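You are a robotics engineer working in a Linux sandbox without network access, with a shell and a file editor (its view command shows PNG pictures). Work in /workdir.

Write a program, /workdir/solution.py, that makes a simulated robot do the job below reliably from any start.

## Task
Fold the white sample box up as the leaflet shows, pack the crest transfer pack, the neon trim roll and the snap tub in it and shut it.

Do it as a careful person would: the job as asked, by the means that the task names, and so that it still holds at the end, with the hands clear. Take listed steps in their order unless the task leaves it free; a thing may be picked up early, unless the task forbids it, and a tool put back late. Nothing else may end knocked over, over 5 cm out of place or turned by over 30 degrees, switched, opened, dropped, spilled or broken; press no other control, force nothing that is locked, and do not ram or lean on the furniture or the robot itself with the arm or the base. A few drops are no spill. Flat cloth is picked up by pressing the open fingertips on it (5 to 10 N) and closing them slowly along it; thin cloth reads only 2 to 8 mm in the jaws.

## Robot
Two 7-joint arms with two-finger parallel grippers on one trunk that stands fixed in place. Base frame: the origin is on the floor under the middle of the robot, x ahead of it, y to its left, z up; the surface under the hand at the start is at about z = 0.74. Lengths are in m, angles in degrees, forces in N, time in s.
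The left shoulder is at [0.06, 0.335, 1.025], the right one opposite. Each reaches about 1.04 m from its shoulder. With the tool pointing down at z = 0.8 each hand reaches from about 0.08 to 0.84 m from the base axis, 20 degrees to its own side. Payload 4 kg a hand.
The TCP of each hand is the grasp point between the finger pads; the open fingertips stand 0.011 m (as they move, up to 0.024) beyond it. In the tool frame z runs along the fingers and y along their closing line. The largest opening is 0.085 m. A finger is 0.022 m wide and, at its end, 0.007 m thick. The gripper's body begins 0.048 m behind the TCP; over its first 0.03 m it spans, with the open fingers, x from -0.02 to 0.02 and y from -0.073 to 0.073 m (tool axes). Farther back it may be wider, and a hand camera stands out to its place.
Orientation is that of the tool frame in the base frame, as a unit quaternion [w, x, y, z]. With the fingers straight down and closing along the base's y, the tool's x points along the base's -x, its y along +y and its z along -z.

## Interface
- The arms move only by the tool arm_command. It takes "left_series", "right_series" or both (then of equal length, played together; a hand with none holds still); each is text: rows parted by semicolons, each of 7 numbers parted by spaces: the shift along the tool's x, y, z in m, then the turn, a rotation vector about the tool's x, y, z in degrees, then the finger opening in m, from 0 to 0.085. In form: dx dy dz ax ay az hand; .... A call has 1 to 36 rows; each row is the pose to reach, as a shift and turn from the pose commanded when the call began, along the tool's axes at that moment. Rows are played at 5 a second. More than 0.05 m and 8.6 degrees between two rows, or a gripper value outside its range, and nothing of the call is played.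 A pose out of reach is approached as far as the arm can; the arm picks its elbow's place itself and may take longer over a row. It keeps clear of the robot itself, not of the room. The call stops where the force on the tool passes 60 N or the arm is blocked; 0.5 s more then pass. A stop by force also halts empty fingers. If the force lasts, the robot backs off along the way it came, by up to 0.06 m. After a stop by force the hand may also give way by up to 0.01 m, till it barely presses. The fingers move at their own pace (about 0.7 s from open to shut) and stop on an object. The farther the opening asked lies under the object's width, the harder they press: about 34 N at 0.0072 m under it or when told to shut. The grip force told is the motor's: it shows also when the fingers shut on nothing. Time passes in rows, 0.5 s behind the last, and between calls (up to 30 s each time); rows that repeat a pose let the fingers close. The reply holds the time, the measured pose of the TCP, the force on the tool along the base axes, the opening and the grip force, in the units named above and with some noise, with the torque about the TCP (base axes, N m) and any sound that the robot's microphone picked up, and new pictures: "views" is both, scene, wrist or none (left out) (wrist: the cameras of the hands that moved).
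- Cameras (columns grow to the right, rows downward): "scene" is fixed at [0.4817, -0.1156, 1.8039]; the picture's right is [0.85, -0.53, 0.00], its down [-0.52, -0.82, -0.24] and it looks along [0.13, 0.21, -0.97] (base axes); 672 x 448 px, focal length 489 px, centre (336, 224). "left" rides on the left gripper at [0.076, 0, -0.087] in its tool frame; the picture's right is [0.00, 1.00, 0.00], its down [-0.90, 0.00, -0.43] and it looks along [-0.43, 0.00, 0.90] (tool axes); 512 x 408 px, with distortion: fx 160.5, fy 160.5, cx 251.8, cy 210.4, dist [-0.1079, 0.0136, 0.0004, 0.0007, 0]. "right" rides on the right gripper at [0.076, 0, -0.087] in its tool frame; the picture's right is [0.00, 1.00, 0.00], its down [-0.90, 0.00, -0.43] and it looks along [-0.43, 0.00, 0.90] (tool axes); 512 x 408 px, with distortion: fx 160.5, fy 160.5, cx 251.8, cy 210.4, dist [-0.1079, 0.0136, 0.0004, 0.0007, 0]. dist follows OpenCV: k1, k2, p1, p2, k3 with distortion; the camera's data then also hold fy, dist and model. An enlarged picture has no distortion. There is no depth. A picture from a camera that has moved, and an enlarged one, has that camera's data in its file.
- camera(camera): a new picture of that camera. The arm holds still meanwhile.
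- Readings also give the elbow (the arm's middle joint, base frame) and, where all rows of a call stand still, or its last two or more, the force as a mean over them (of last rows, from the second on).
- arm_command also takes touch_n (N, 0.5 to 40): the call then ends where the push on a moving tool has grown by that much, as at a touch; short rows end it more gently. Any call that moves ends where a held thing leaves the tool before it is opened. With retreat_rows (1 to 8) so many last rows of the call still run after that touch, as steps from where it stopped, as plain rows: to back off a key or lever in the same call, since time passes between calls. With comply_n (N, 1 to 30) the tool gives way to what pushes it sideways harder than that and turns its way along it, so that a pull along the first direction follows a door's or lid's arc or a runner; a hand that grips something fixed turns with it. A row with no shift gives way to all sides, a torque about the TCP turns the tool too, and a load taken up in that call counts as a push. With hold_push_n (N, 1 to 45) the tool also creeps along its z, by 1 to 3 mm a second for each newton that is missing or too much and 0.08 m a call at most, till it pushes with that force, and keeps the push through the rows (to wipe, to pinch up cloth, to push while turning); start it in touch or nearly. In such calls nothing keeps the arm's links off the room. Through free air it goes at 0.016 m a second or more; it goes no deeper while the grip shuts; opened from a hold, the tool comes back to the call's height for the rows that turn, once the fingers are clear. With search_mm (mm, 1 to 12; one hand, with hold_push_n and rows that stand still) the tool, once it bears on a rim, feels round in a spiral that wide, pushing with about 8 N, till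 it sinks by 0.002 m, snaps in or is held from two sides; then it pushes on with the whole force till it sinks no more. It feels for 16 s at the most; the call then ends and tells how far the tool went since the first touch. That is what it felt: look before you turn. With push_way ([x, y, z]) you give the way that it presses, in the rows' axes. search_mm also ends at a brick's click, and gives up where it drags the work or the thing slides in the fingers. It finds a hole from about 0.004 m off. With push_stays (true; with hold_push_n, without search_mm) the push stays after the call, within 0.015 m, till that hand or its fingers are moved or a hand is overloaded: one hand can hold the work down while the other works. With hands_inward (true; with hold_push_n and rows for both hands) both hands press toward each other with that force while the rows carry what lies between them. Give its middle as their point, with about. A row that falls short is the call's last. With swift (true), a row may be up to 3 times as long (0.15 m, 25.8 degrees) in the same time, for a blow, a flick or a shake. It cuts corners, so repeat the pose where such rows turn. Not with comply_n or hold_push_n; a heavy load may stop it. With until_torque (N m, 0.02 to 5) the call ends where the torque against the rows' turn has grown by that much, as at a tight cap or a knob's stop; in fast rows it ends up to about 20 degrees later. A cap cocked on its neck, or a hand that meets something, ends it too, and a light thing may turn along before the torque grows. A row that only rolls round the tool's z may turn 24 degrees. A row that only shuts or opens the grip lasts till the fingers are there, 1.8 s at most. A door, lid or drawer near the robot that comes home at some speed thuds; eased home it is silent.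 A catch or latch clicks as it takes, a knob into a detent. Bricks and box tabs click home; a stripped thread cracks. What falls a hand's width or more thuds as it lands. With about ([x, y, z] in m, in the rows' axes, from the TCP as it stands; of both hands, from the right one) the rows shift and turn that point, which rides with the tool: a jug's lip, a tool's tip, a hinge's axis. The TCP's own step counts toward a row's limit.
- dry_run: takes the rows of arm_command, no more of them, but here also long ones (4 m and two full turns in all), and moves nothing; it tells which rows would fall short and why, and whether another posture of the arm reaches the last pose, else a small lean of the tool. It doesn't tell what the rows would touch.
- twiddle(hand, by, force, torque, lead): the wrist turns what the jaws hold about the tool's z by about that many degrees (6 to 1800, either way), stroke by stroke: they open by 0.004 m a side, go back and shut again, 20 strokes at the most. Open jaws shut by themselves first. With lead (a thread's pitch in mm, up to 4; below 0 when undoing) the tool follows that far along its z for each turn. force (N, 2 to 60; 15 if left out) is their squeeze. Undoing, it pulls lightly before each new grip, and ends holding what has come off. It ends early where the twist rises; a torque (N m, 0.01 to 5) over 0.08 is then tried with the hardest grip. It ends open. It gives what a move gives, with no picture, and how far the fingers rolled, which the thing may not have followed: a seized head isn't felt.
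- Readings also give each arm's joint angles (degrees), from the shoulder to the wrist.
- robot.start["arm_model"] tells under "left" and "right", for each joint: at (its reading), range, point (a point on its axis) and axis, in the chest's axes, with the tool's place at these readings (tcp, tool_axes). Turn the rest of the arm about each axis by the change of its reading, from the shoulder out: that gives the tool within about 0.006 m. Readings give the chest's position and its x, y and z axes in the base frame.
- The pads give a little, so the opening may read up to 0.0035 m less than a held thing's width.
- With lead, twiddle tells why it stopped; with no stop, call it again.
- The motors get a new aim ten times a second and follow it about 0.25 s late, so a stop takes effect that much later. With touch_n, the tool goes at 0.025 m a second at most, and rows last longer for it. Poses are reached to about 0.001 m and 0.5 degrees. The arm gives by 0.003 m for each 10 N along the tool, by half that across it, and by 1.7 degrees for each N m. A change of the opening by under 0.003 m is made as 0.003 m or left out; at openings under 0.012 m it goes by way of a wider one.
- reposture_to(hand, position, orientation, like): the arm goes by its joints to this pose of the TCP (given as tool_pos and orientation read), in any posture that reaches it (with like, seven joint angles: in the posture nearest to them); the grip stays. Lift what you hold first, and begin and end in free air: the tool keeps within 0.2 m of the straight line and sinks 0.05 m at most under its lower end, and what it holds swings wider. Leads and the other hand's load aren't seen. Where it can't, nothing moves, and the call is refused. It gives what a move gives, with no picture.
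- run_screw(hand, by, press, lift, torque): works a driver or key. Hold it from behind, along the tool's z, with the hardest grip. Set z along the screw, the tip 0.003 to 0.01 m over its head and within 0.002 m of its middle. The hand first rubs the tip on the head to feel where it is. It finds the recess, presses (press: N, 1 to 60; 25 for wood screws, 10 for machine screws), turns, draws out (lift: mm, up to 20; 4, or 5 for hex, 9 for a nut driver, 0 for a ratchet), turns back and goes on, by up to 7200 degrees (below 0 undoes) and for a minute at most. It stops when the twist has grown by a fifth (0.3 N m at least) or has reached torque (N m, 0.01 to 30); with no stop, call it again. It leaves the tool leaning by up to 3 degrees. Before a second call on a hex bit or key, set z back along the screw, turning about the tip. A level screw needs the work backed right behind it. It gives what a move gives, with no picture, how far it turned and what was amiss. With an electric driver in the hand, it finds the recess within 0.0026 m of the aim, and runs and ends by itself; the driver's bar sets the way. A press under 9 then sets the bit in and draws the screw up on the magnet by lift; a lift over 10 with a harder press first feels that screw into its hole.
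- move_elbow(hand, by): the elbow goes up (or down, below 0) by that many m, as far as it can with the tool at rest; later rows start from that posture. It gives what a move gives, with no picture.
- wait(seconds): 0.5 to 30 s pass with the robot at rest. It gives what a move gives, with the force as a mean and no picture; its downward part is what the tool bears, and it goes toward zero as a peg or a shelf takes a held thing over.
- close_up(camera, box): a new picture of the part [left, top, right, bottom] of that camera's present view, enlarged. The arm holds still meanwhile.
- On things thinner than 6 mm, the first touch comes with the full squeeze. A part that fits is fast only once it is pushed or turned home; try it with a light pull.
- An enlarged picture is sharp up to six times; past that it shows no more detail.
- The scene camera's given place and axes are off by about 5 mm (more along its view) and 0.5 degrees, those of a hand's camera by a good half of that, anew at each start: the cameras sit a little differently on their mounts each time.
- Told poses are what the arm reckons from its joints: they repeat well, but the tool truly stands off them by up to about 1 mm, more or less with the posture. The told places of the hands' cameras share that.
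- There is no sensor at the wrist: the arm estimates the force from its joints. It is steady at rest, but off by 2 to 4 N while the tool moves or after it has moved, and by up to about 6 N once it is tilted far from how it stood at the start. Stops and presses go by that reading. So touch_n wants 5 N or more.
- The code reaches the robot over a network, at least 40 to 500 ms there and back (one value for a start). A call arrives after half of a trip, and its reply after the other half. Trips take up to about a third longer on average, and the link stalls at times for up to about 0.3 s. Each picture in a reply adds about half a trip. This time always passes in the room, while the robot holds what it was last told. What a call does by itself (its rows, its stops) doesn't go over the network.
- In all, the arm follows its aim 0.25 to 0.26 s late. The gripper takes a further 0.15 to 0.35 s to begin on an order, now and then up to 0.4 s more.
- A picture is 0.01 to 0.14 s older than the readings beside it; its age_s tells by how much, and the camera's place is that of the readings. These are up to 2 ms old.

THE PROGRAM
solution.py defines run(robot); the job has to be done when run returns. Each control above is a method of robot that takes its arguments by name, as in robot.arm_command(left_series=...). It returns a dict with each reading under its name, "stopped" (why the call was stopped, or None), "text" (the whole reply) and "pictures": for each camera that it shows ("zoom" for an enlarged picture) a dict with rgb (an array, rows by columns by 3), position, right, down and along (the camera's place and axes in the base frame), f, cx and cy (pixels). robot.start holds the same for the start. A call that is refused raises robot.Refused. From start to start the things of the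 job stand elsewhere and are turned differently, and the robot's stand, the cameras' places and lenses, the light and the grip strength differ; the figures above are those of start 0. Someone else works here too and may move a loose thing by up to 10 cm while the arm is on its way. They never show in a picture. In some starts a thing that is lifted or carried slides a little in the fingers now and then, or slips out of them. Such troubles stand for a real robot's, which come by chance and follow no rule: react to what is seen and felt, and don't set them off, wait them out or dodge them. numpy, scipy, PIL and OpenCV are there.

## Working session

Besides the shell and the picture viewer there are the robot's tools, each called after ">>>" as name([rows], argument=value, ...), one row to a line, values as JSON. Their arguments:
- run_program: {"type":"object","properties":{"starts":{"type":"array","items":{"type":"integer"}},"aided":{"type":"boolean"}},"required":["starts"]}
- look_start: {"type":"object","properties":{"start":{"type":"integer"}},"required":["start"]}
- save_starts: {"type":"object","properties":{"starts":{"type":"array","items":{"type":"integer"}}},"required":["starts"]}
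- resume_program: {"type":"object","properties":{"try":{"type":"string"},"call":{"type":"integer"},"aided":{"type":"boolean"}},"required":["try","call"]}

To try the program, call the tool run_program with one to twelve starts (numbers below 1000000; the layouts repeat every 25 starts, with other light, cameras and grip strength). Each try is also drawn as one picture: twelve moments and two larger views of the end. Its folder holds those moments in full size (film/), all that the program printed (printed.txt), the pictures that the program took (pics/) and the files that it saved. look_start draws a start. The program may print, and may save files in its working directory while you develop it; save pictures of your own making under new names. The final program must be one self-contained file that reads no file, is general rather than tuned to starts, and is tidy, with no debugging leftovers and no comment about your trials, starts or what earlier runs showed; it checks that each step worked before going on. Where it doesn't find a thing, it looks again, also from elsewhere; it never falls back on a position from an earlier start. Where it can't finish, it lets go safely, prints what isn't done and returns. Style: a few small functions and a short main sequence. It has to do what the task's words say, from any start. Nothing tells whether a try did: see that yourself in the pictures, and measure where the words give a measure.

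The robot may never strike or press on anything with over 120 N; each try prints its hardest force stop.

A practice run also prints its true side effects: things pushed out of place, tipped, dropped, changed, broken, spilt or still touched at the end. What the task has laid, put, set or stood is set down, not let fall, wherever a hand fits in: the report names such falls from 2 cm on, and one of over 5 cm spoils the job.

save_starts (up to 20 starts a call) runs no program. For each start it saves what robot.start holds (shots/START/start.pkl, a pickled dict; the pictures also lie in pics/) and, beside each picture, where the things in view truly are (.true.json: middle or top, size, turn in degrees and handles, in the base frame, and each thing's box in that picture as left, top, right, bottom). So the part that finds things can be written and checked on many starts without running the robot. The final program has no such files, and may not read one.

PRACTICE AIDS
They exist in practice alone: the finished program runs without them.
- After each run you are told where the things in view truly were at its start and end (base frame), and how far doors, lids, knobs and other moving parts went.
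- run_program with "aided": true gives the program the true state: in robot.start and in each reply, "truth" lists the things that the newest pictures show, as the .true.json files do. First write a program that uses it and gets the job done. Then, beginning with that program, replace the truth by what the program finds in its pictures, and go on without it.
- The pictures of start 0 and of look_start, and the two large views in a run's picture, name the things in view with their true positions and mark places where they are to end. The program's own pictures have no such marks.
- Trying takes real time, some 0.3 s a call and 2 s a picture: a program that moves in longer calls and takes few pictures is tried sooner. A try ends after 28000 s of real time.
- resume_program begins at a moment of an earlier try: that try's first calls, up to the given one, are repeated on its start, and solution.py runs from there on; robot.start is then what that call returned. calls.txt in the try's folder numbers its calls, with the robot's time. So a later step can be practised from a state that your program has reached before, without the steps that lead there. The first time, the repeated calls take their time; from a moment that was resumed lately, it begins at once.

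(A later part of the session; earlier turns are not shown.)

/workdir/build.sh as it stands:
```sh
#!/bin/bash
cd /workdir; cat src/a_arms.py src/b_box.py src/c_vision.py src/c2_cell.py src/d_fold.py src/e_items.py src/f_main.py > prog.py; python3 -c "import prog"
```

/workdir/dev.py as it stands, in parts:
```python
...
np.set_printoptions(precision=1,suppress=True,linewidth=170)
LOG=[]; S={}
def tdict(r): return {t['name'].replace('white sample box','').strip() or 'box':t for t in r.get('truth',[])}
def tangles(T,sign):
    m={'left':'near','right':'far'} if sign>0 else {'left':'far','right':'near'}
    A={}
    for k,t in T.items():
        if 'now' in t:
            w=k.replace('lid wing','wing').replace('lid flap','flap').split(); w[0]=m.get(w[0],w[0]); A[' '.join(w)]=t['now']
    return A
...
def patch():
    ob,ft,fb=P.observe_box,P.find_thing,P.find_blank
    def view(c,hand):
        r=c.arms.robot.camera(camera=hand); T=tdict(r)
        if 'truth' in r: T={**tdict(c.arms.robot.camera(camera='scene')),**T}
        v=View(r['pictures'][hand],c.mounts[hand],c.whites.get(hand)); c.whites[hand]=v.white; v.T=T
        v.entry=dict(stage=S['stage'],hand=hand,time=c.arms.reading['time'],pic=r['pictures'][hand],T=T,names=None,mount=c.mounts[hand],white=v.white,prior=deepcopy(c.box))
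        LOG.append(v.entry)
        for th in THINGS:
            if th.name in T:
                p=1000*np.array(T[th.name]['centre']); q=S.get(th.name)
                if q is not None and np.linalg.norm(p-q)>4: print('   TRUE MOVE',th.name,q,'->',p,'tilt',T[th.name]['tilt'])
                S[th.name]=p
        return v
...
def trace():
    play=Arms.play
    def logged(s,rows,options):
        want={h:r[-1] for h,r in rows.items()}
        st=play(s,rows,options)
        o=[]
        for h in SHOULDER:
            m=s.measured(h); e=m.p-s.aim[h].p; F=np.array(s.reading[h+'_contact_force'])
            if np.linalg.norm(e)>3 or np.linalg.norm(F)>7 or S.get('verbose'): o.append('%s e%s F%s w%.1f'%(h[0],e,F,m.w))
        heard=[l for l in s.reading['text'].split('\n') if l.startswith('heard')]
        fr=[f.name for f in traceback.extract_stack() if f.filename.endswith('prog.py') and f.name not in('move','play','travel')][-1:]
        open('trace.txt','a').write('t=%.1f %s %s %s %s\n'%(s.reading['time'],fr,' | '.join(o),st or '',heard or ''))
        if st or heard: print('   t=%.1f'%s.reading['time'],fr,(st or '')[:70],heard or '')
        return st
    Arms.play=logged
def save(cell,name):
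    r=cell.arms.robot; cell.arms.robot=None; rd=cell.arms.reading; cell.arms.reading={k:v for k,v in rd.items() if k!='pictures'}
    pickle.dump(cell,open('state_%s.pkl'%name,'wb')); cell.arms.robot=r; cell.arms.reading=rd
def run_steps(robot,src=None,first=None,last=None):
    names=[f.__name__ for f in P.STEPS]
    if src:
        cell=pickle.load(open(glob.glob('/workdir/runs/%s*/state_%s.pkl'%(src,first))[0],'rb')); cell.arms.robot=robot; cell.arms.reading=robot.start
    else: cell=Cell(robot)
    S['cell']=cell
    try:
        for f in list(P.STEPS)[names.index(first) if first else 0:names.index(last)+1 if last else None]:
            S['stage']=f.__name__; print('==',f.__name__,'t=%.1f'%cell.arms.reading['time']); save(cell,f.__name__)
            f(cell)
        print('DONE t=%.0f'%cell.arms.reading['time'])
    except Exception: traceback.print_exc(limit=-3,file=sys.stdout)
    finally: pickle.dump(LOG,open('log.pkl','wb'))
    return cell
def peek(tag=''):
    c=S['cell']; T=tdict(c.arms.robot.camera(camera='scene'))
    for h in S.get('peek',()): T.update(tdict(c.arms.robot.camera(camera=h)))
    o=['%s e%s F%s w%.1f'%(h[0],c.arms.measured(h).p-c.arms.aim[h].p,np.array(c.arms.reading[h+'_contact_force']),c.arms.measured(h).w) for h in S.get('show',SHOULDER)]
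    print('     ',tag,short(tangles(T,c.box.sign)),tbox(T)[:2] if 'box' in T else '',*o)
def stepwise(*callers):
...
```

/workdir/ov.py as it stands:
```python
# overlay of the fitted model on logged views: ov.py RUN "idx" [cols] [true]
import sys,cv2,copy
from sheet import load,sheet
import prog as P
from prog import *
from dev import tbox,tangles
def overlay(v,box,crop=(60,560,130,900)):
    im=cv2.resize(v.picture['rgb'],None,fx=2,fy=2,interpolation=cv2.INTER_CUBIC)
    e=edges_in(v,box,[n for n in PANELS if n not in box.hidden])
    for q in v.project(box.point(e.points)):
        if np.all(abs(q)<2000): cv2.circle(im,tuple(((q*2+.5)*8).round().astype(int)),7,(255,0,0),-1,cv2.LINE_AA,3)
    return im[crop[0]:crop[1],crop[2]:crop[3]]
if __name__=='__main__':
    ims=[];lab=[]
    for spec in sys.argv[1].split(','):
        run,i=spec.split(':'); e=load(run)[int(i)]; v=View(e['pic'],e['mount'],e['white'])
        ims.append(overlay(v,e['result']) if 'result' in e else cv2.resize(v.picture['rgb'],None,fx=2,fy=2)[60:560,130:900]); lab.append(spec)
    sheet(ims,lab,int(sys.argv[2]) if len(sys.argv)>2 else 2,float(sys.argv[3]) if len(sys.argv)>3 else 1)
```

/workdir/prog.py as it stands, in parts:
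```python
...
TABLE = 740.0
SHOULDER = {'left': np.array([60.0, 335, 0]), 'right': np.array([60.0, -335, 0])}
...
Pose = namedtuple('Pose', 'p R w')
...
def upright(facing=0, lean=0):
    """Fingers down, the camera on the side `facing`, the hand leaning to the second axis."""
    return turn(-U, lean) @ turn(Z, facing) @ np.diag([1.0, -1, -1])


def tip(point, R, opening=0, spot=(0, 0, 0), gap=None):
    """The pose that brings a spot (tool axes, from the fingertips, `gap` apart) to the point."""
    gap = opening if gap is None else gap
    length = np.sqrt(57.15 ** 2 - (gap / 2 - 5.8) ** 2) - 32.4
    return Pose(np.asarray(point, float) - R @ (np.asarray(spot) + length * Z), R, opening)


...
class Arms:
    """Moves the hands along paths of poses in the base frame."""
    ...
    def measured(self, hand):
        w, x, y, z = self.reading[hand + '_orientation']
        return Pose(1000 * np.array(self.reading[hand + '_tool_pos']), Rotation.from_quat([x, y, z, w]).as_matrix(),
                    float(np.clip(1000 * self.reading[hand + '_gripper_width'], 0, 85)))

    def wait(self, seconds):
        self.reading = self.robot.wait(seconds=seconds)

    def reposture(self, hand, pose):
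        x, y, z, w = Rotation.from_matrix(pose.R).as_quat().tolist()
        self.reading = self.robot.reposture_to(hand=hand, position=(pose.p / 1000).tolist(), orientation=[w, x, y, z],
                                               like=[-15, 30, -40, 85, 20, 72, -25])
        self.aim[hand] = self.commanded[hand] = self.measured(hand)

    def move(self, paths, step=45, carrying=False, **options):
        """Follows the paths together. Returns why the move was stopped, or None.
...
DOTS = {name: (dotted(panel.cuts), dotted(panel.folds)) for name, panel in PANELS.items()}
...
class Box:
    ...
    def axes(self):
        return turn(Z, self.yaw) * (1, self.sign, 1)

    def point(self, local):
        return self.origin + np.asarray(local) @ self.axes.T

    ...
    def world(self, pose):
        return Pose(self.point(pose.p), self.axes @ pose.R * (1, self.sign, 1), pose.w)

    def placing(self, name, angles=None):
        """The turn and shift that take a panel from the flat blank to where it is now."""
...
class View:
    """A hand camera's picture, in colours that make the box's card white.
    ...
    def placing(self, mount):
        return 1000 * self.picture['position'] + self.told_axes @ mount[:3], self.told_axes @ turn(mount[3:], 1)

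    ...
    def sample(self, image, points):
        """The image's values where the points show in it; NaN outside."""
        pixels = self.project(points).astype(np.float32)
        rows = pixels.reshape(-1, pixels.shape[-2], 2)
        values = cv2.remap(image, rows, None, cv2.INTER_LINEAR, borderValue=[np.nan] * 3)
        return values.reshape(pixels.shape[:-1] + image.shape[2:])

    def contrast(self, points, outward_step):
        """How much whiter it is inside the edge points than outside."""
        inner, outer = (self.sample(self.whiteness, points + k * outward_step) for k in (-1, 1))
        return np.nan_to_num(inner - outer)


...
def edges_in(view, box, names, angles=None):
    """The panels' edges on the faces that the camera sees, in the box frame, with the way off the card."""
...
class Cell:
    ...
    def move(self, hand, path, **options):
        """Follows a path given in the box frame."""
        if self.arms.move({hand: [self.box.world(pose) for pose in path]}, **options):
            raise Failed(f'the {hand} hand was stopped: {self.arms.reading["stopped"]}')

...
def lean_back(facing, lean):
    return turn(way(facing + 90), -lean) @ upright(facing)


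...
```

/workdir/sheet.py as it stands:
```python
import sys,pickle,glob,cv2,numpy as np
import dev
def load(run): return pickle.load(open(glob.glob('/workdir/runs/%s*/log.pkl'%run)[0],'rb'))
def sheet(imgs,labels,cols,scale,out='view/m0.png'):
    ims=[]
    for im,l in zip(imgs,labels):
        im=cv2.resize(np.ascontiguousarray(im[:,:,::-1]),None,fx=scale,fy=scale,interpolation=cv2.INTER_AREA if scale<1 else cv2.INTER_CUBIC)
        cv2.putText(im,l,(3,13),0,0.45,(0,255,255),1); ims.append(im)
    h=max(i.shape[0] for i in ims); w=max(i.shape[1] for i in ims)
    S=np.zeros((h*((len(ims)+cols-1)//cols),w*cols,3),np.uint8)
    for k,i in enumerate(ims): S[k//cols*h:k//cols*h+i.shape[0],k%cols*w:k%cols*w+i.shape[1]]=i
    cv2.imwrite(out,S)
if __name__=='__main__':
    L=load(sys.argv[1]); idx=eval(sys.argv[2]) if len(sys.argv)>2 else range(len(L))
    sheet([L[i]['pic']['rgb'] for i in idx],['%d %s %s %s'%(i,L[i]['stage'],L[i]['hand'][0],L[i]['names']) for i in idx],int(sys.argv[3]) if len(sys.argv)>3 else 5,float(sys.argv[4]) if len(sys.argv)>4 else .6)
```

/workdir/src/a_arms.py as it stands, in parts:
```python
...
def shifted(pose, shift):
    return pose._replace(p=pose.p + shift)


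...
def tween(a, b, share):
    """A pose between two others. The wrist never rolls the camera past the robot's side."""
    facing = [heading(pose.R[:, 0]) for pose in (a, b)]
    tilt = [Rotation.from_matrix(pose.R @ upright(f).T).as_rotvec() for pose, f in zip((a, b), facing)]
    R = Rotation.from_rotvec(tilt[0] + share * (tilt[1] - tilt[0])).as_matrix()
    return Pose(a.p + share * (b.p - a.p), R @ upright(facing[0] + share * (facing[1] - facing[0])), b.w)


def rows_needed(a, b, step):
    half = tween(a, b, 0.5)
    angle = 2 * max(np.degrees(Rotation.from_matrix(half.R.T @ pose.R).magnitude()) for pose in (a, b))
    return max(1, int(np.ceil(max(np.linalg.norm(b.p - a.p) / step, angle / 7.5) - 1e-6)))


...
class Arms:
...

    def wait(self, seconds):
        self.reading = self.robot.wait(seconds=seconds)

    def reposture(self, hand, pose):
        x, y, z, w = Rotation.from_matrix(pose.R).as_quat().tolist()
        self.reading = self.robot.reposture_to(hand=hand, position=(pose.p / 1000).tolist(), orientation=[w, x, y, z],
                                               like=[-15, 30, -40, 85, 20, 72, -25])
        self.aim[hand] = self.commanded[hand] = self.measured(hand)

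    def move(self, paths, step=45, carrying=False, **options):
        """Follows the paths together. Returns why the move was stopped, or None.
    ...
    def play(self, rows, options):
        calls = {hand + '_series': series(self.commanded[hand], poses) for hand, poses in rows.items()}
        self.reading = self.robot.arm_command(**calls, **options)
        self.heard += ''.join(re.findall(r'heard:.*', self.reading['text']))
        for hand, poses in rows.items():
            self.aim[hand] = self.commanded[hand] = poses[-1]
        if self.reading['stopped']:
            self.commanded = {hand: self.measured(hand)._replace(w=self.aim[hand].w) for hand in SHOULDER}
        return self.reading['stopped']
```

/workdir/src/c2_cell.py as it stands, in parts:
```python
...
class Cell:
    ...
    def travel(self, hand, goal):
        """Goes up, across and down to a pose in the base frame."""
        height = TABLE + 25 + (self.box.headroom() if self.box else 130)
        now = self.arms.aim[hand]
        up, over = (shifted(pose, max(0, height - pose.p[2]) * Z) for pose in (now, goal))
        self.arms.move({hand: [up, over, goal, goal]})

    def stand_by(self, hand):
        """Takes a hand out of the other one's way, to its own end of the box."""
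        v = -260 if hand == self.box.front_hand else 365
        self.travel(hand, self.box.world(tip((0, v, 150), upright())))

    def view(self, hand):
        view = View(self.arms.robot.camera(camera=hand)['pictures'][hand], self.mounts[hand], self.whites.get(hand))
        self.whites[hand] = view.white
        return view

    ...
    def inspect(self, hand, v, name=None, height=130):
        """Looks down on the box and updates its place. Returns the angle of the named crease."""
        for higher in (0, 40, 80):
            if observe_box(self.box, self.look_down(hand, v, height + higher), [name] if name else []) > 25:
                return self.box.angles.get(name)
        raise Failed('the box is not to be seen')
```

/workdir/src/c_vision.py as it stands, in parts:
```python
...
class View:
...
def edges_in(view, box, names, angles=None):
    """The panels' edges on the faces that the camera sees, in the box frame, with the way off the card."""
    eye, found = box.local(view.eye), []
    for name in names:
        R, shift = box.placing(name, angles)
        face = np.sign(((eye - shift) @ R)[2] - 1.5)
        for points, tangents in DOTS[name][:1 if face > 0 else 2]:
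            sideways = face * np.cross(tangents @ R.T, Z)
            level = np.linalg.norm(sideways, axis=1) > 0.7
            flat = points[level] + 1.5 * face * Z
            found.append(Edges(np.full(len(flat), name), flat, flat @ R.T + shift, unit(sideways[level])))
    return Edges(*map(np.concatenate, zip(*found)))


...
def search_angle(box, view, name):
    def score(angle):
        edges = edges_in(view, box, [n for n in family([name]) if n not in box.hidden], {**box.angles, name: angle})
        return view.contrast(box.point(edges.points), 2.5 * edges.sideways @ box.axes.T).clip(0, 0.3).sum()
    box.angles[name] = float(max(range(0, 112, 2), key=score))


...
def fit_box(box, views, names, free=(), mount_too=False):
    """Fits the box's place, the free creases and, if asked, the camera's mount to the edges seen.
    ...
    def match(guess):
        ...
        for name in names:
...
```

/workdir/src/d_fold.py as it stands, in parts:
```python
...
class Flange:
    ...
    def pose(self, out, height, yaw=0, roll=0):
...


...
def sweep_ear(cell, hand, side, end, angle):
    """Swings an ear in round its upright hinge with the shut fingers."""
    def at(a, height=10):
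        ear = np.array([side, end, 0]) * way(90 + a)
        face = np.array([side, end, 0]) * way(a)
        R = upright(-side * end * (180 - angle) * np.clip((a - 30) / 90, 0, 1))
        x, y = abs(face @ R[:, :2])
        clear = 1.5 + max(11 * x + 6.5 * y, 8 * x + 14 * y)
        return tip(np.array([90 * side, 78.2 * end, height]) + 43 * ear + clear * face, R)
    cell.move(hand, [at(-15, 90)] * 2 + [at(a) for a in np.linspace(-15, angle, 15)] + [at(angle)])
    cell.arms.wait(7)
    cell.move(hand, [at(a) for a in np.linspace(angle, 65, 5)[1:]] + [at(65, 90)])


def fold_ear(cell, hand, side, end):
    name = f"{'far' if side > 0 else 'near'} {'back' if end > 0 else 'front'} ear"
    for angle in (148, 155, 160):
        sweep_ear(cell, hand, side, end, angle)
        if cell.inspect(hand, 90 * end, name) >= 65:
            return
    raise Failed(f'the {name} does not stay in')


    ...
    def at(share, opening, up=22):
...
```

View /workdir/view/m0.png

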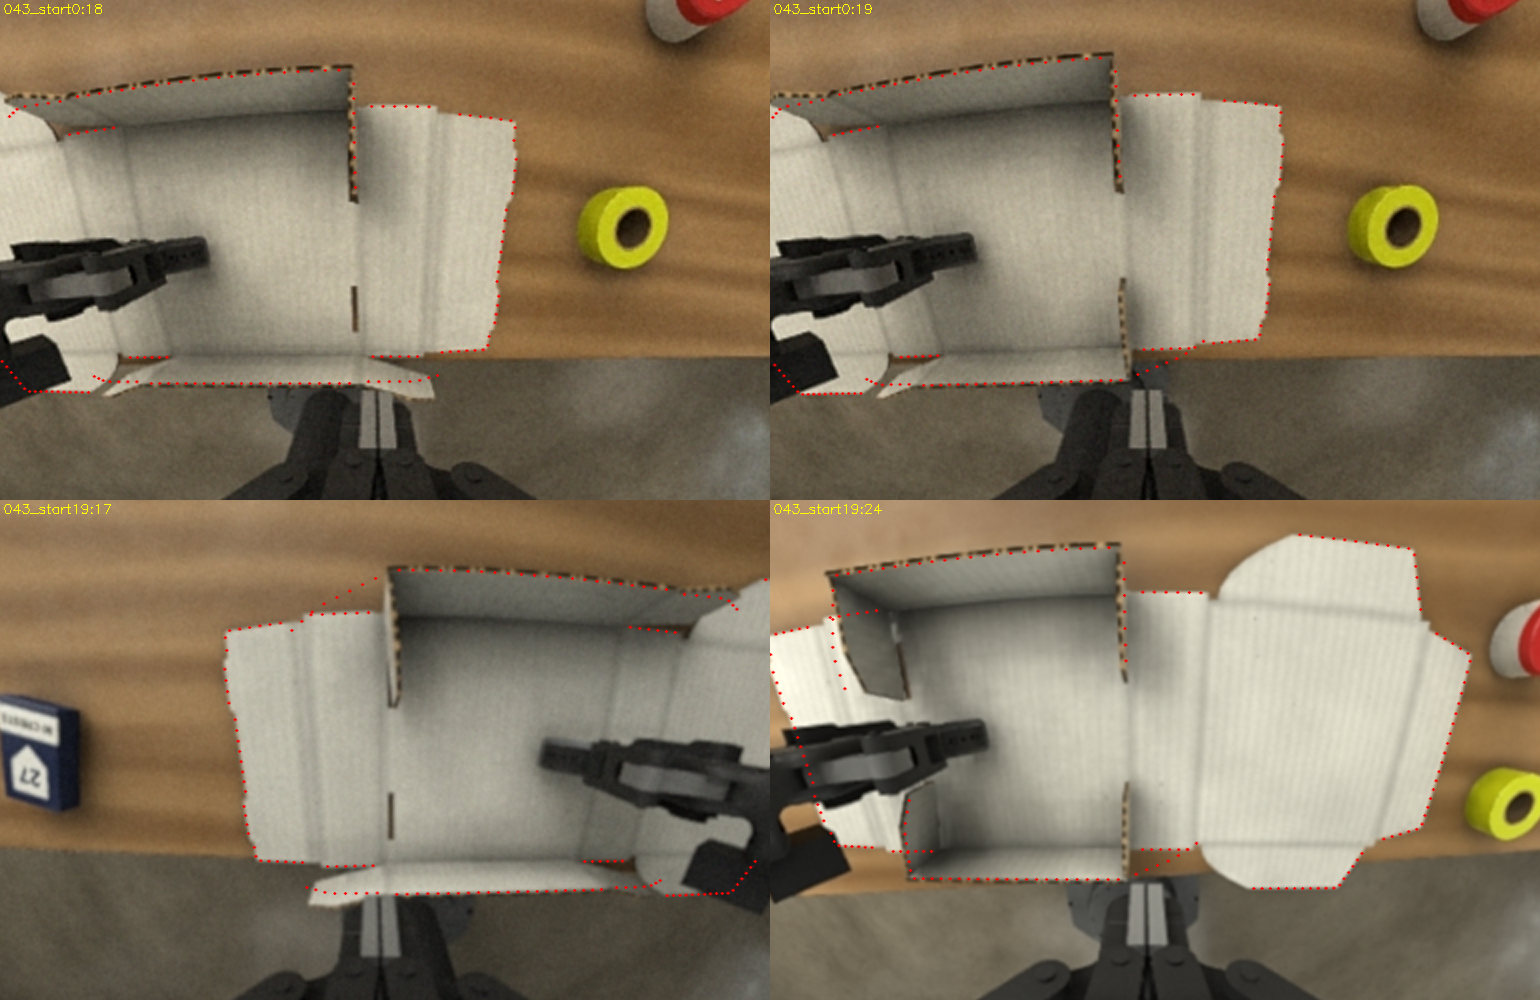

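```bash
cd /workdir && awk -F'[= ]' '$2>83 && $2<101' runs/043_start19/trace.txt | cut -c1-170; awk '$2>83 && $2<101' runs/043_start19/calls.txt; grep -rn "commanded" runs/0{0,1,2}*/printed.txt | cut -d: -f3- | sed 's/[0-9.]\+/N/g' | sort | uniq -c | sort -rn | head -8 | cut -c1-420
```

```text
t=83.6 ['stand_by'] l e[-12.6   1.5   5.8] F[ 1.7 -0.4 -1.1] w0.0  
t=86.2 ['look_down'] l e[-6.9 -3.1  1.4] F[ 2.7 -1.7 -0.9] w0.0  
t=88.9 ['drag_blank'] l e[-4.2  1.   5.9] F[ 1.1 -1.1 -0.5] w0.0  
t=91.3 ['drag_blank'] l e[-4.4  1.2  6. ] F[ 1.5 -1.  -0.9] w0.0  
t=92.7 ['follow'] l e[-1.7  0.6  5.9] F[-0.6 -2.   0. ] w0.0  
t=94.3 ['follow'] l e[-0.8  0.9  9.5] F[-1.5 -1.8  6.1] w0.0 | r e[1.5 0.1 4.9] F[-1.5 -0.7  9.6] w0.0  
t=98.5 ['follow'] l e[ 1.4 -6.8  9.3] F[ 5.  -3.2 11.1] w0.0 | r e[ 1.4 -2.3  5.1] F[-1.1 -4.8  7.8] w0.0  
t=100.1 ['follow'] l e[-8.4 -3.6  0.7] F[ 0.7 -2.2 -1.4] w0.0  
46 83.6 s arm_command
47 86.2 s arm_command
48 86.4 s camera
49 86.5 s camera
50 88.9 s arm_command
51 91.3 s arm_command
52 92.7 s arm_command
53 94.3 s arm_command
54 98.5 s arm_command
55 100.1 s arm_command
      2 STOPTEXT ['stopped in row N (left hand): the held thing left the tool; the commanded pose is now the measured one']
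      1 touch t=N l p[N N N] err[ N  N -N] Ndeg F[-N -N  N] wN r p[ N -N    N] err[N N N] Ndeg F[-N  N  N] wN STOP stopped in row N (right hand): the force on the tool changed by as much as was asked; the commanded pose now lies on the row's line, as far along as the tool got
      1 touch open t=N l p[N N N] err[ N  N -N] Ndeg F[-N -N  N ] wN r p[ N -N  N] err[N N N] Ndeg F[-N -N  N] wN STOP stopped in row N (right hand): the force on the tool changed by as much as was asked; the commanded pose now lies on the row's line, as far along as the tool got
      1 stopped in row N (right hand): the force on the tool changed by as much as was asked; the commanded pose now lies on the row's line, as far along as the tool got
      1 low t=N l e[N, -N, N] N° F[-N, N, N] wN r e[N, N, N] N° F[N, N, -N] wN STOP stopped in row N (right hand): the held thing left the tool; the commanded pose is now the measured one
```

```bash
cd /workdir && awk -F'[= ]' '$2<84' runs/043_start19/trace.txt | grep ' e\[' | cut -c1-170; echo; awk -F'[= ]' '$2<125' runs/043_start13/trace.txt | grep ' e\[' | cut -c1-170; awk '$2>20 && $2<45' runs/043_start19/calls.txt | grep -v camera | tr '\n' ';'
```

```text
t=27.7 ['stand_by'] l e[-12.4   1.5   5.6] F[ 1.7 -0.1 -0.2] w0.0  
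t=29.9 ['stand_by'] l e[-12.2   1.7   5.8] F[ 0.8 -1.8 -1.3] w0.0  
t=33.2 ['calibrate'] l e[-5.7 -3.4  1.2] F[-0.7 -2.3 -1.5] w0.0  
t=37.4 ['calibrate'] l e[-5.3 -3.   1.5] F[-0.1 -1.6  0.1] w0.0  
t=41.6 ['calibrate'] l e[-5.4 -4.1  1.3] F[ 0.3 -0.9 -1.2] w0.0  
t=47.1 ['stand_by'] l e[-12.6   1.5   5.7] F[ 1.1 -2.8 -1.7] w0.0  
t=50.2 ['calibrate'] l e[-12.5   1.4   6. ] F[ 1.6 -1.9 -1.4] w0.0  
t=54.3 ['calibrate'] l e[-12.5   1.4   6. ] F[ 1.4 -1.6 -1.2] w0.0  
t=58.6 ['calibrate'] l e[-12.5   1.4   6. ] F[ 1.2 -1.6 -1.8] w0.0  
t=64.3 ['stand_by'] l e[-12.5   1.2   6. ] F[-0.4 -1.9 -2. ] w0.0  
t=66.7 ['close_in'] l e[-12.5   1.4   5.9] F[ 1.6 -0.8 -0.6] w0.0  
t=68.2 ['close_in'] l e[-12.5   1.4   6. ] F[ 1.6 -0.8 -0.6] w0.0  
t=69.5 ['pick'] l e[-12.5   1.4   6. ] F[ 1.8 -0.6 -1. ] w0.0  
t=71.6 ['pick'] l e[-12.4   1.4   6. ] F[ 1.9 -0.7 -1. ] w0.0  
t=74.0 ['pick'] l e[-12.5   1.4   6. ] F[ 1.8 -0.7 -1. ] w0.0  
t=75.6 ['deliver'] l e[-12.4   1.3   6.1] F[ 0.6 -0.5 -1.5] w0.0  
t=77.2 ['deliver'] l e[-12.5   1.6   6. ] F[ 1.6  0.  -1.1] w0.0  
t=79.9 ['let_go'] l e[-12.5   1.7   5.8] F[ 1.6  0.1 -1.1] w0.0  
t=81.1 ['close_in'] l e[-12.5   1.7   5.9] F[ 1.6  0.1 -1.1] w0.0  
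t=83.6 ['stand_by'] l e[-12.6   1.5   5.8] F[ 1.7 -0.4 -1.1] w0.0  

t=103.3 ['follow'] l e[0.6 0.9 5.6] F[-0.2  1.4 11.3] w0.0 | r e[ 3.3 -0.6  8.7] F[-1.3  1.  11.1] w0.0  
t=106.4 ['follow'] l e[-0.5  0.8  5.8] F[-4.5  2.  11. ] w0.0 | r e[6.9 0.3 8.8] F[ 4.6  1.2 10.5] w0.0  
t=117.1 ['hold'] l e[ 5.1 -3.9 20.4] F[ 0.5  1.2 33.2] w0.0  
t=119.5 ['look_down'] l e[ 5.1 -3.9 20.4] F[ 0.6  1.  33.3] w0.0  
t=123.5 ['lift_edge'] l e[ 5.1 -3.9 20.4] F[ 0.8  1.1 33.1] w0.0 | r e[ 1.2 -0.1  4. ] F[-2.8  1.4  7.5] w39.9  
3 20.3 s arm_command;6 22.9 s arm_command;9 27.7 s arm_command;10 29.9 s arm_command;11 33.2 s arm_command;14 37.4 s arm_command;17 41.6 s arm_command;
```

```bash
cd /workdir && cat > solution.py <<'E'
import sys; sys.path.insert(0,'/workdir')
from dev import *
def run(robot):
    a=Arms(robot)
    def err(h,p): m=a.measured(h); return '%s %s'%(m.p-p.p, np.round(Rotation.from_matrix(m.R@p.R.T).as_rotvec(degrees=True),2).tolist())
    G={h:Pose(np.array([500, 0.9 * s[1], TABLE + 260]), upright(), 85) for h,s in SHOULDER.items()}
    for h in G:
        a.reposture(h,G[h]); print(h,err(h,G[h]),a.reading['stopped']); print(a.reading['text'][:150].replace('\n','|'))
        a.wait(1); print(err(h,G[h])); a.wait(2); print(err(h,G[h]))
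        a.aim[h]=a.commanded[h]=G[h]
    for h in G:
        for p in (tip((600,np.sign(G[h].p[1])*240,980),lean_back(0,25)),tip((520,np.sign(G[h].p[1])*60,880),upright()),tip((680,np.sign(G[h].p[1])*260,880),upright(90)),G[h]):
            a.move({h:[p,p]}); e=err(h,p); a.wait(1); print(h,e,'|',err(h,p))
E
cat > vt_ear.py <<'E'
import sys,copy
from sheet import load
from prog import *
from dev import tbox,tangles
np.set_printoptions(precision=1,suppress=True,linewidth=200)
for run in sys.argv[1].split(','):
  for i,e in enumerate(load(run)):
    if e['names'] and 'ear' in e['names'][0].split() :
        name=e['names'][0]; v=View(e['pic'],e['mount'],e['white']); box=copy.deepcopy(e['result']); A=tangles(e['T'],box.sign)
        def score(angle):
            ed = edges_in(v, box, [name], {**box.angles, name: angle})
            return v.contrast(box.point(ed.points), 2.5 * ed.sideways @ box.axes.T).clip(0, 0.3).sum()
        def line(angle):
            R,sh=box.placing(name,{**box.angles,name:angle}); p,t=DOTS[name][0]; keep=abs(t[:,1])>0.99
            pts=box.point(p[keep]@R.T+sh); n=box.axes@R@Z
            S=np.arange(-2,2.1,.5)[:,None,None]
            w=[v.sample(v.whiteness,pts+(S+k)*n) for k in(-3.5,0,3.5)]
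            return np.nanmax(np.nan_to_num(np.minimum(w[0],w[2])-w[1]).clip(0,.3).mean(axis=1))
        an=np.arange(-30,120,2); s=np.array([score(a) for a in an]); l=np.array([line(a) for a in an])
        print(run,i,name,'true %.0f'%A[name],'edge best',an[s.argmax()],'%.2f'%s.max(),'at true %.2f'%s[abs(an-A[name])<5].max(),'| line best',an[l.argmax()],'%.2f'%l.max(),'else %.2f'%l[abs(an-A[name])>25].max())
        other='far' if 'near' in name else 'near'
        name=name.replace(name.split()[0],other,1)
        if A[name]<30:
            l=np.array([line(a) for a in an]); print('      unfolded',name,'%.0f'%A[name],'line',an[an>55][l[an>55].argmax()],'%.2f'%l[an>55].max())
E
python3 vt_ear.py 043_start0,043_start13,043_start19
```

```text
043_start0 18 far front ear true 90 edge best 90 1.56 at true 1.56 | line best 88 0.07 else 0.01
      unfolded near front ear -19 line 84 0.03
043_start0 19 near front ear true 92 edge best 24 0.83 at true 0.76 | line best 90 0.04 else 0.01
043_start0 20 near front ear true 93 edge best 26 0.81 at true 0.70 | line best 76 0.04 else 0.03
043_start0 21 near front ear true 97 edge best 26 0.85 at true 0.61 | line best 94 0.07 else 0.03
043_start13 16 far front ear true 90 edge best 88 1.62 at true 1.62 | line best 88 0.07 else 0.00
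      unfolded near front ear -24 line 86 0.03
043_start19 17 far front ear true 95 edge best 96 0.96 at true 0.96 | line best 86 0.05 else 0.01
      unfolded near front ear -15 line 80 0.03
043_start19 18 far front ear true 95 edge best 96 0.91 at true 0.91 | line best 98 0.04 else 0.01
      unfolded near front ear -15 line 80 0.02
043_start19 19 far front ear true 96 edge best 98 1.37 at true 1.37 | line best 100 0.05 else 0.01
      unfolded near front ear -15 line 86 0.02
043_start19 20 near front ear true 28 edge best 30 2.40 at true 2.40 | line best 76 0.06 else 0.06
043_start19 21 near front ear true 102 edge best 104 2.15 at true 2.15 | line best 104 0.08 else 0.02
043_start19 23 far back ear true 89 edge best 90 0.93 at true 0.93 | line best 90 0.07 else 0.01
      unfolded near back ear -15 line 86 0.04
043_start19 24 near back ear true 89 edge best 26 0.79 at true 0.54 | line best 88 0.04 else 0.03
043_start19 25 near back ear true 94 edge best 94 0.74 at true 0.74 | line best 92 0.05 else 0.04
```

>>> run_program(starts=[19], aided=true)

```text
start 19: the program ran to its end; ended at 59 s after 22 calls; force stops 0; side effects: none; picture: runs/044_start19/film.png
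truly, at the start (base frame, m): white sample box middle [0.659, 0.009, 0.741], turned 152.0 degrees; crest transfer pack middle [0.546, 0.398, 0.751], turned 75.0 degrees; white sample box inside top [0.658, 0.008, 0.743], turned 152.0 degrees; neon trim roll middle [0.514, -0.371, 0.752], turned 144.0 degrees; snap tub middle [0.637, -0.307, 0.755], turned -153.0 degrees; white sample box right front ear middle [0.612, 0.156, 0.741], turned to -0.0 degrees (shut 90.0, open 0.0); white sample box right side middle [0.561, 0.061, 0.741], turned to 0.0 degrees (shut 90.0, open 0.0); white sample box lid flap middle [0.517, -0.258, 0.741], turned to 0.0 degrees (shut 90.0, open 0.0); white sample box front wall middle [0.709, 0.102, 0.741], turned to -0.0 degrees (shut 90.0, open 0.0); white sample box lid middle [0.562, -0.173, 0.741], turned to 0.0 degrees (shut 90.0, open 0.0); white sample box wall top middle [0.721, 0.127, 0.741], turned to -0.0 degrees (shut 90.0, open 0.0); white sample box right back ear middle [0.512, -0.032, 0.741], turned to 0.0 degrees (shut 90.0, open 0.0); white sample box inner wall middle [0.734, 0.15, 0.741], turned to 0.0 degrees (shut 90.0, open 0.0); white sample box left lid wing middle [0.649, -0.223, 0.741], turned to 0.0 degrees (shut 90.0, open 0.0); white sample box right lid wing middle [0.472, -0.129, 0.741], turned to 0.0 degrees (shut 90.0, open 0.0); white sample box back wall middle [0.609, -0.084, 0.741], turned to -0.0 degrees (shut 90.0, open 0.0)
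truly, at the end (base frame, m): white sample box middle [0.659, 0.009, 0.741], turned 152.0 degrees; crest transfer pack middle [0.546, 0.398, 0.751], turned 75.0 degrees; white sample box inside top [0.658, 0.008, 0.743], turned 152.0 degrees; neon trim roll middle [0.514, -0.371, 0.752], turned 144.0 degrees; snap tub middle [0.637, -0.307, 0.755], turned -153.0 degrees; white sample box lid flap middle [0.517, -0.258, 0.741], turned to 0.0 degrees (shut 90.0, open 0.0); white sample box lid middle [0.562, -0.173, 0.741], turned to 0.0 degrees (shut 90.0, open 0.0); white sample box left lid wing middle [0.649, -0.223, 0.741], turned to 0.0 degrees (shut 90.0, open 0.0); white sample box right lid wing middle [0.472, -0.129, 0.741], turned to 0.0 degrees (shut 90.0, open 0.0); white sample box right front ear middle [0.612, 0.156, 0.741], turned to -0.0 degrees (shut 90.0, open 0.0); white sample box back wall middle [0.609, -0.084, 0.741], turned to -0.0 degrees (shut 90.0, open 0.0); white sample box right side middle [0.561, 0.061, 0.741], turned to 0.0 degrees (shut 90.0, open 0.0); white sample box left back ear middle [0.707, -0.136, 0.741], turned to 0.0 degrees (shut 90.0, open 0.0); white sample box right back ear middle [0.512, -0.032, 0.741], turned to 0.0 degrees (shut 90.0, open 0.0); white sample box inner wall middle [0.734, 0.15, 0.741], turned to 0.0 degrees (shut 90.0, open 0.0); white sample box wall top middle [0.721, 0.127, 0.741], turned to -0.0 degrees (shut 90.0, open 0.0)
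truly, parts that move: white sample box right front ear turns from 90 (shut) to 0 (open) degrees: -0 at the start, -0 to -0 on the way, -0 at the end; white sample box right side turns from 90 (shut) to 0 (open) degrees: 0 at the start, 0 to 0 on the way, 0 at the end; white sample box lid flap turns from 90 (shut) to 0 (open) degrees: 0 at the start, 0 to 0 on the way, 0 at the end; white sample box front wall turns from 90 (shut) to 0 (open) degrees: -0 at the start, -0 to -0 on the way, -0 at the end; white sample box lid turns from 90 (shut) to 0 (open) degrees: 0 at the start, 0 to 0 on the way, 0 at the end; white sample box wall top turns from 90 (shut) to 0 (open) degrees: -0 at the start, -0 to -0 on the way, -0 at the end; white sample box right back ear turns from 90 (shut) to 0 (open) degrees: 0 at the start, 0 to 0 on the way, 0 at the end; white sample box inner wall turns from 90 (shut) to 0 (open) degrees: 0 at the start, 0 to 0 on the way, 0 at the end
left [ 0.  -0.7  0.3] [0.0, 0.23, -0.11] None
time: 8.9|left_tool_pos: [0.5, 0.3008, 1.0003]|left_orientation: [0.0, 1.0, -0.001, -0.002]|left_contact_force: [1.3, -0.8, -1.2]|left_ft_torque: [0.1
[ 0.  -0.6  0.2] [0.0, 0.23, -0.11]
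[ 0.  -0.6  0.2] [0.0, 0.23, -0.11]
right [ 0.1 -0.2  0.1] [0.0, 0.23, 0.0] None
time: 22.5|left_tool_pos: [0.5001, 0.301, 1.0001]|left_orientation: [0.0, 1.0, -0.001, -0.002]|left_contact_force: [1.0, -1.7, -1.0]|left_ft_torque: [
[ 0.1 -0.3 -0.1] [0.0, 0.23, 0.0]
[ 0.1 -0.3 -0.1] [0.0, 0.23, 0.0]
left [ 0.3 -0.3  0.4] [0.0, 0.04, 0.0] | [ 0.4 -0.4  0. ] [0.0, 0.04, 0.0]
left [-0.1 -0.9  0.3] [0.0, 0.11, 0.11] | [ 0.1 -0.4  0.6] [-0.11, 0.0, 0.11]
left [-0.1  0.1  0. ] [0.0, 0.0, -0.16] | [-0.2 -0.1  0.2] [0.0, 0.0, -0.32]
left [0.3 0.2 0.3] [0.0, 0.0, -0.23] | [0.3 0.  0.1] [0.0, 0.11, -0.11]
right [-0.4 -0.1  0.2] [-0.11, 0.18, -0.02] | [-0.3  0.   0.1] [-0.11, 0.04, -0.02]
right [-0.1 -0.1 -0.3] [0.0, 0.23, -0.11] | [ 0.2 -0.5  0. ] [0.11, 0.11, -0.11]
right [ 0.2 -0.7  0.2] [0.0, 0.16, -0.08] | [ 0.  -0.4  0. ] [0.08, 0.08, -0.16]
right [-0.1 -0.3  0.1] [0.0, 0.0, 0.0] | [ 0.1 -0.2 -0.1] [0.0, 0.0, 0.11]
```

```bash
cd /workdir && cat > solution.py <<'E'
import sys; sys.path.insert(0,'/workdir')
from dev import *
def run(robot):
    a=Arms(robot); h='left'
    def err(h,p): m=a.measured(h); return '%s %s'%(m.p-p.p, np.round(Rotation.from_matrix(m.R@p.R.T).as_rotvec(degrees=True),2).tolist())
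    for p in (tip((760,239,890),upright(-28)),tip((790,239,890),upright(-28)),tip((600,239,890),upright(-28))):
        print(a.move({h:[p,p]}),err(h,p),[l for l in a.reading['text'].split('\n') if not re.match('(left|right|time|chest)',l)],[k for k in a.reading if not re.match('(left|right|time|chest)',k)])
E
```

```text
(no output)
```

>>> resume_program(try="runs/044_start19", call=6)

```text
start 19: the program ran to its end; ended at 33 s after 3 calls; force stops 0; side effects: none; picture: runs/045_start19/film.png
truly, at the start (base frame, m): white sample box middle [0.659, 0.009, 0.741], turned 152.0 degrees; crest transfer pack middle [0.546, 0.398, 0.751], turned 75.0 degrees; white sample box inside top [0.658, 0.008, 0.743], turned 152.0 degrees; neon trim roll middle [0.514, -0.371, 0.752], turned 144.0 degrees; snap tub middle [0.637, -0.307, 0.755], turned -153.0 degrees; white sample box right front ear middle [0.612, 0.156, 0.741], turned to -0.0 degrees (shut 90.0, open 0.0); white sample box right side middle [0.561, 0.061, 0.741], turned to 0.0 degrees (shut 90.0, open 0.0); white sample box lid flap middle [0.517, -0.258, 0.741], turned to 0.0 degrees (shut 90.0, open 0.0); white sample box front wall middle [0.709, 0.102, 0.741], turned to -0.0 degrees (shut 90.0, open 0.0); white sample box lid middle [0.562, -0.173, 0.741], turned to 0.0 degrees (shut 90.0, open 0.0); white sample box wall top middle [0.721, 0.127, 0.741], turned to -0.0 degrees (shut 90.0, open 0.0); white sample box right back ear middle [0.512, -0.032, 0.741], turned to 0.0 degrees (shut 90.0, open 0.0); white sample box inner wall middle [0.734, 0.15, 0.741], turned to 0.0 degrees (shut 90.0, open 0.0); white sample box left lid wing middle [0.649, -0.223,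 0.741], turned to 0.0 degrees (shut 90.0, open 0.0); white sample box right lid wing middle [0.472, -0.129, 0.741], turned to 0.0 degrees (shut 90.0, open 0.0); white sample box back wall middle [0.609, -0.084, 0.741], turned to -0.0 degrees (shut 90.0, open 0.0)
truly, at the end (base frame, m): white sample box middle [0.659, 0.009, 0.741], turned 152.0 degrees; crest transfer pack middle [0.546, 0.398, 0.751], turned 75.0 degrees; white sample box inside top [0.658, 0.008, 0.743], turned 152.0 degrees; neon trim roll middle [0.514, -0.371, 0.752], turned 144.0 degrees; snap tub middle [0.637, -0.307, 0.755], turned -153.0 degrees; white sample box right front ear middle [0.612, 0.156, 0.741], turned to -0.0 degrees (shut 90.0, open 0.0); white sample box right side middle [0.561, 0.061, 0.741], turned to 0.0 degrees (shut 90.0, open 0.0); white sample box inner wall middle [0.734, 0.15, 0.741], turned to 0.0 degrees (shut 90.0, open 0.0); white sample box wall top middle [0.721, 0.127, 0.741], turned to -0.0 degrees (shut 90.0, open 0.0); white sample box front wall middle [0.709, 0.102, 0.741], turned to -0.0 degrees (shut 90.0, open 0.0); white sample box lid flap middle [0.517, -0.258, 0.741], turned to 0.0 degrees (shut 90.0, open 0.0); white sample box lid middle [0.562, -0.173, 0.741], turned to 0.0 degrees (shut 90.0, open 0.0); white sample box left lid wing middle [0.649, -0.223, 0.741], turned to 0.0 degrees (shut 90.0, open 0.0); white sample box right lid wing middle [0.472, -0.129, 0.741], turned to 0.0 degrees (shut 90.0, open 0.0); white sample box right back ear middle [0.512, -0.032, 0.741], turned to 0.0 degrees (shut 90.0, open 0.0); white sample box left front ear middle [0.807, 0.052, 0.741], turned to -0.0 degrees (shut 90.0, open 0.0)
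truly, parts that move: white sample box right front ear turns from 90 (shut) to 0 (open) degrees: -0 at the start, -0 to -0 on the way, -0 at the end; white sample box right side turns from 90 (shut) to 0 (open) degrees: 0 at the start, 0 to 0 on the way, 0 at the end; white sample box lid flap turns from 90 (shut) to 0 (open) degrees: 0 at the start, 0 to 0 on the way, 0 at the end; white sample box front wall turns from 90 (shut) to 0 (open) degrees: -0 at the start, -0 to -0 on the way, -0 at the end; white sample box lid turns from 90 (shut) to 0 (open) degrees: 0 at the start, 0 to 0 on the way, 0 at the end; white sample box wall top turns from 90 (shut) to 0 (open) degrees: -0 at the start, -0 to -0 on the way, -0 at the end; white sample box right back ear turns from 90 (shut) to 0 (open) degrees: 0 at the start, 0 to 0 on the way, 0 at the end; white sample box inner wall turns from 90 (shut) to 0 (open) degrees: 0 at the start, 0 to 0 on the way, 0 at the end
None [0.2 0.8 0.7] [-0.03, -0.11, 0.12] [] ['stopped', 'text', 'pictures']
None [-25.7   1.    0. ] [0.11, -0.5, 0.09] [] ['stopped', 'text', 'pictures']
None [-26.2   0.8  -1.2] [0.08, -0.61, 0.09] [] ['stopped', 'text', 'pictures']
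```

```bash
cd /workdir
cat > ed.py <<'E'
def sub(path, old, new, n=1):
    path='/workdir/'+path
    s=open(path).read(); assert s.count(old)==n,(path,old,s.count(old)); open(path,'w').write(s.replace(old,new))
def cut(path, a, b, new):
    path='/workdir/'+path
    s=open(path).read(); i=s.index(a); j=s.index(b,i+1) if b else len(s); open(path,'w').write(s[:i]+new+s[j:])
E
python3 - <<'E'
from ed import *
sub('src/a_arms.py','''    def wait(self, seconds):''','''    def resync(self, hand):
        """The robot cuts a pose out of reach short without a word; the reading of a free hand shows it."""
        here, aim = self.measured(hand), self.aim[hand]
        if np.linalg.norm(here.p - aim.p) > 1.7 or angle_between(here, aim) > 0.6:
            self.aim[hand] = self.commanded[hand] = here._replace(w=aim.w)

    def wait(self, seconds):''')
sub('src/a_arms.py','''def rows_needed(a, b, step):
    half = tween(a, b, 0.5)
    angle = 2 * max(np.degrees(Rotation.from_matrix(half.R.T @ pose.R).magnitude()) for pose in (a, b))
''','''def angle_between(a, b):
    return np.degrees(Rotation.from_matrix(a.R.T @ b.R).magnitude())


def rows_needed(a, b, step):
    half = tween(a, b, 0.5)
    angle = 2 * max(angle_between(a, half), angle_between(half, b))
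''')
sub('src/a_arms.py','''        self.aim[hand] = self.commanded[hand] = self.measured(hand)

    def move''','''        self.aim[hand] = self.commanded[hand] = pose
        self.resync(hand)

    def move''')
sub('src/c2_cell.py','''        self.arms.move({hand: [up, over, goal, goal]})
''','''        self.arms.move({hand: [up, over, goal, goal]})
        self.arms.resync(hand)
''')
sub('src/c2_cell.py','''        self.travel(hand, self.box.world(tip((0, v, 150), upright())))
''','''        pose = self.box.world(tip((0, v, 150), upright()))
        self.travel(hand, shifted(pose, (np.clip(pose.p[0], 480, 640) - pose.p[0]) * U))
''')
sub('src/c2_cell.py','''    def view(self, hand):
''','''    def view(self, hand):
        self.arms.resync(hand)
''')
sub('src/c_vision.py','''        for name in names:
            search_angle(guess, view, name)
''','''        for name in names:
            fit_box(guess, [view], steady, [crease for crease in free if crease in steady])
            search_angle(guess, view, name)
''')
sub('src/d_fold.py','''    cell.move(hand, [at(-15, 90)] * 2 + [at(a) for a in np.linspace(-15, angle, 15)] + [at(angle)])
''','''    approach = [shifted(at(-35, height), 15 * side * U) for height in (90, 90, 10)]
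    cell.move(hand, approach + [at(a) for a in np.linspace(-27, angle, 16)] + [at(angle)])
''')
sub('src/d_fold.py','cell.inspect(hand, 90 * end, name)','cell.inspect(hand, 145 * end, name)')
sub('dev.py','''    def view(c,hand):
''','''    def view(c,hand):
        c.arms.resync(hand)
''')
sub('dev.py','''LOG=[]; S={}
''','''LOG=[]; S={}
say=print
def print(*a,loud=False):
    with open('detail.txt','a') as f: say(*a,file=f)
    if loud or S.get('loud'): say(*a)
''')
sub('dev.py',"print('DONE t=%.0f'%cell.arms.reading['time'])","print('DONE t=%.0f'%cell.arms.reading['time'],loud=True)")
sub('dev.py',"except Exception: traceback.print_exc(limit=-3,file=sys.stdout)","except Exception as e: print('FAILED t=%.0f'%cell.arms.reading['time'],[f.name+':%d'%f.lineno for f in traceback.extract_tb(e.__traceback__)][1:],repr(e)[:200],loud=True)")
sub('dev.py',"else '',*o)","else '',*o,loud=True)")
sub('dev.py','''    Arms.play=logged
''','''    Arms.play=logged
    rs=Arms.resync
    def resync(s,h):
        a=s.aim[h]; rs(s,h)
        if s.aim[h] is not a: print('   RESYNC t=%.0f'%s.reading['time'],h,s.aim[h].p-a.p,'%.1f'%angle_between(a,s.aim[h]))
    Arms.resync=resync
''')
E
./build.sh && cp sol_dev.py solution.py
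```

```text
(no output)
```

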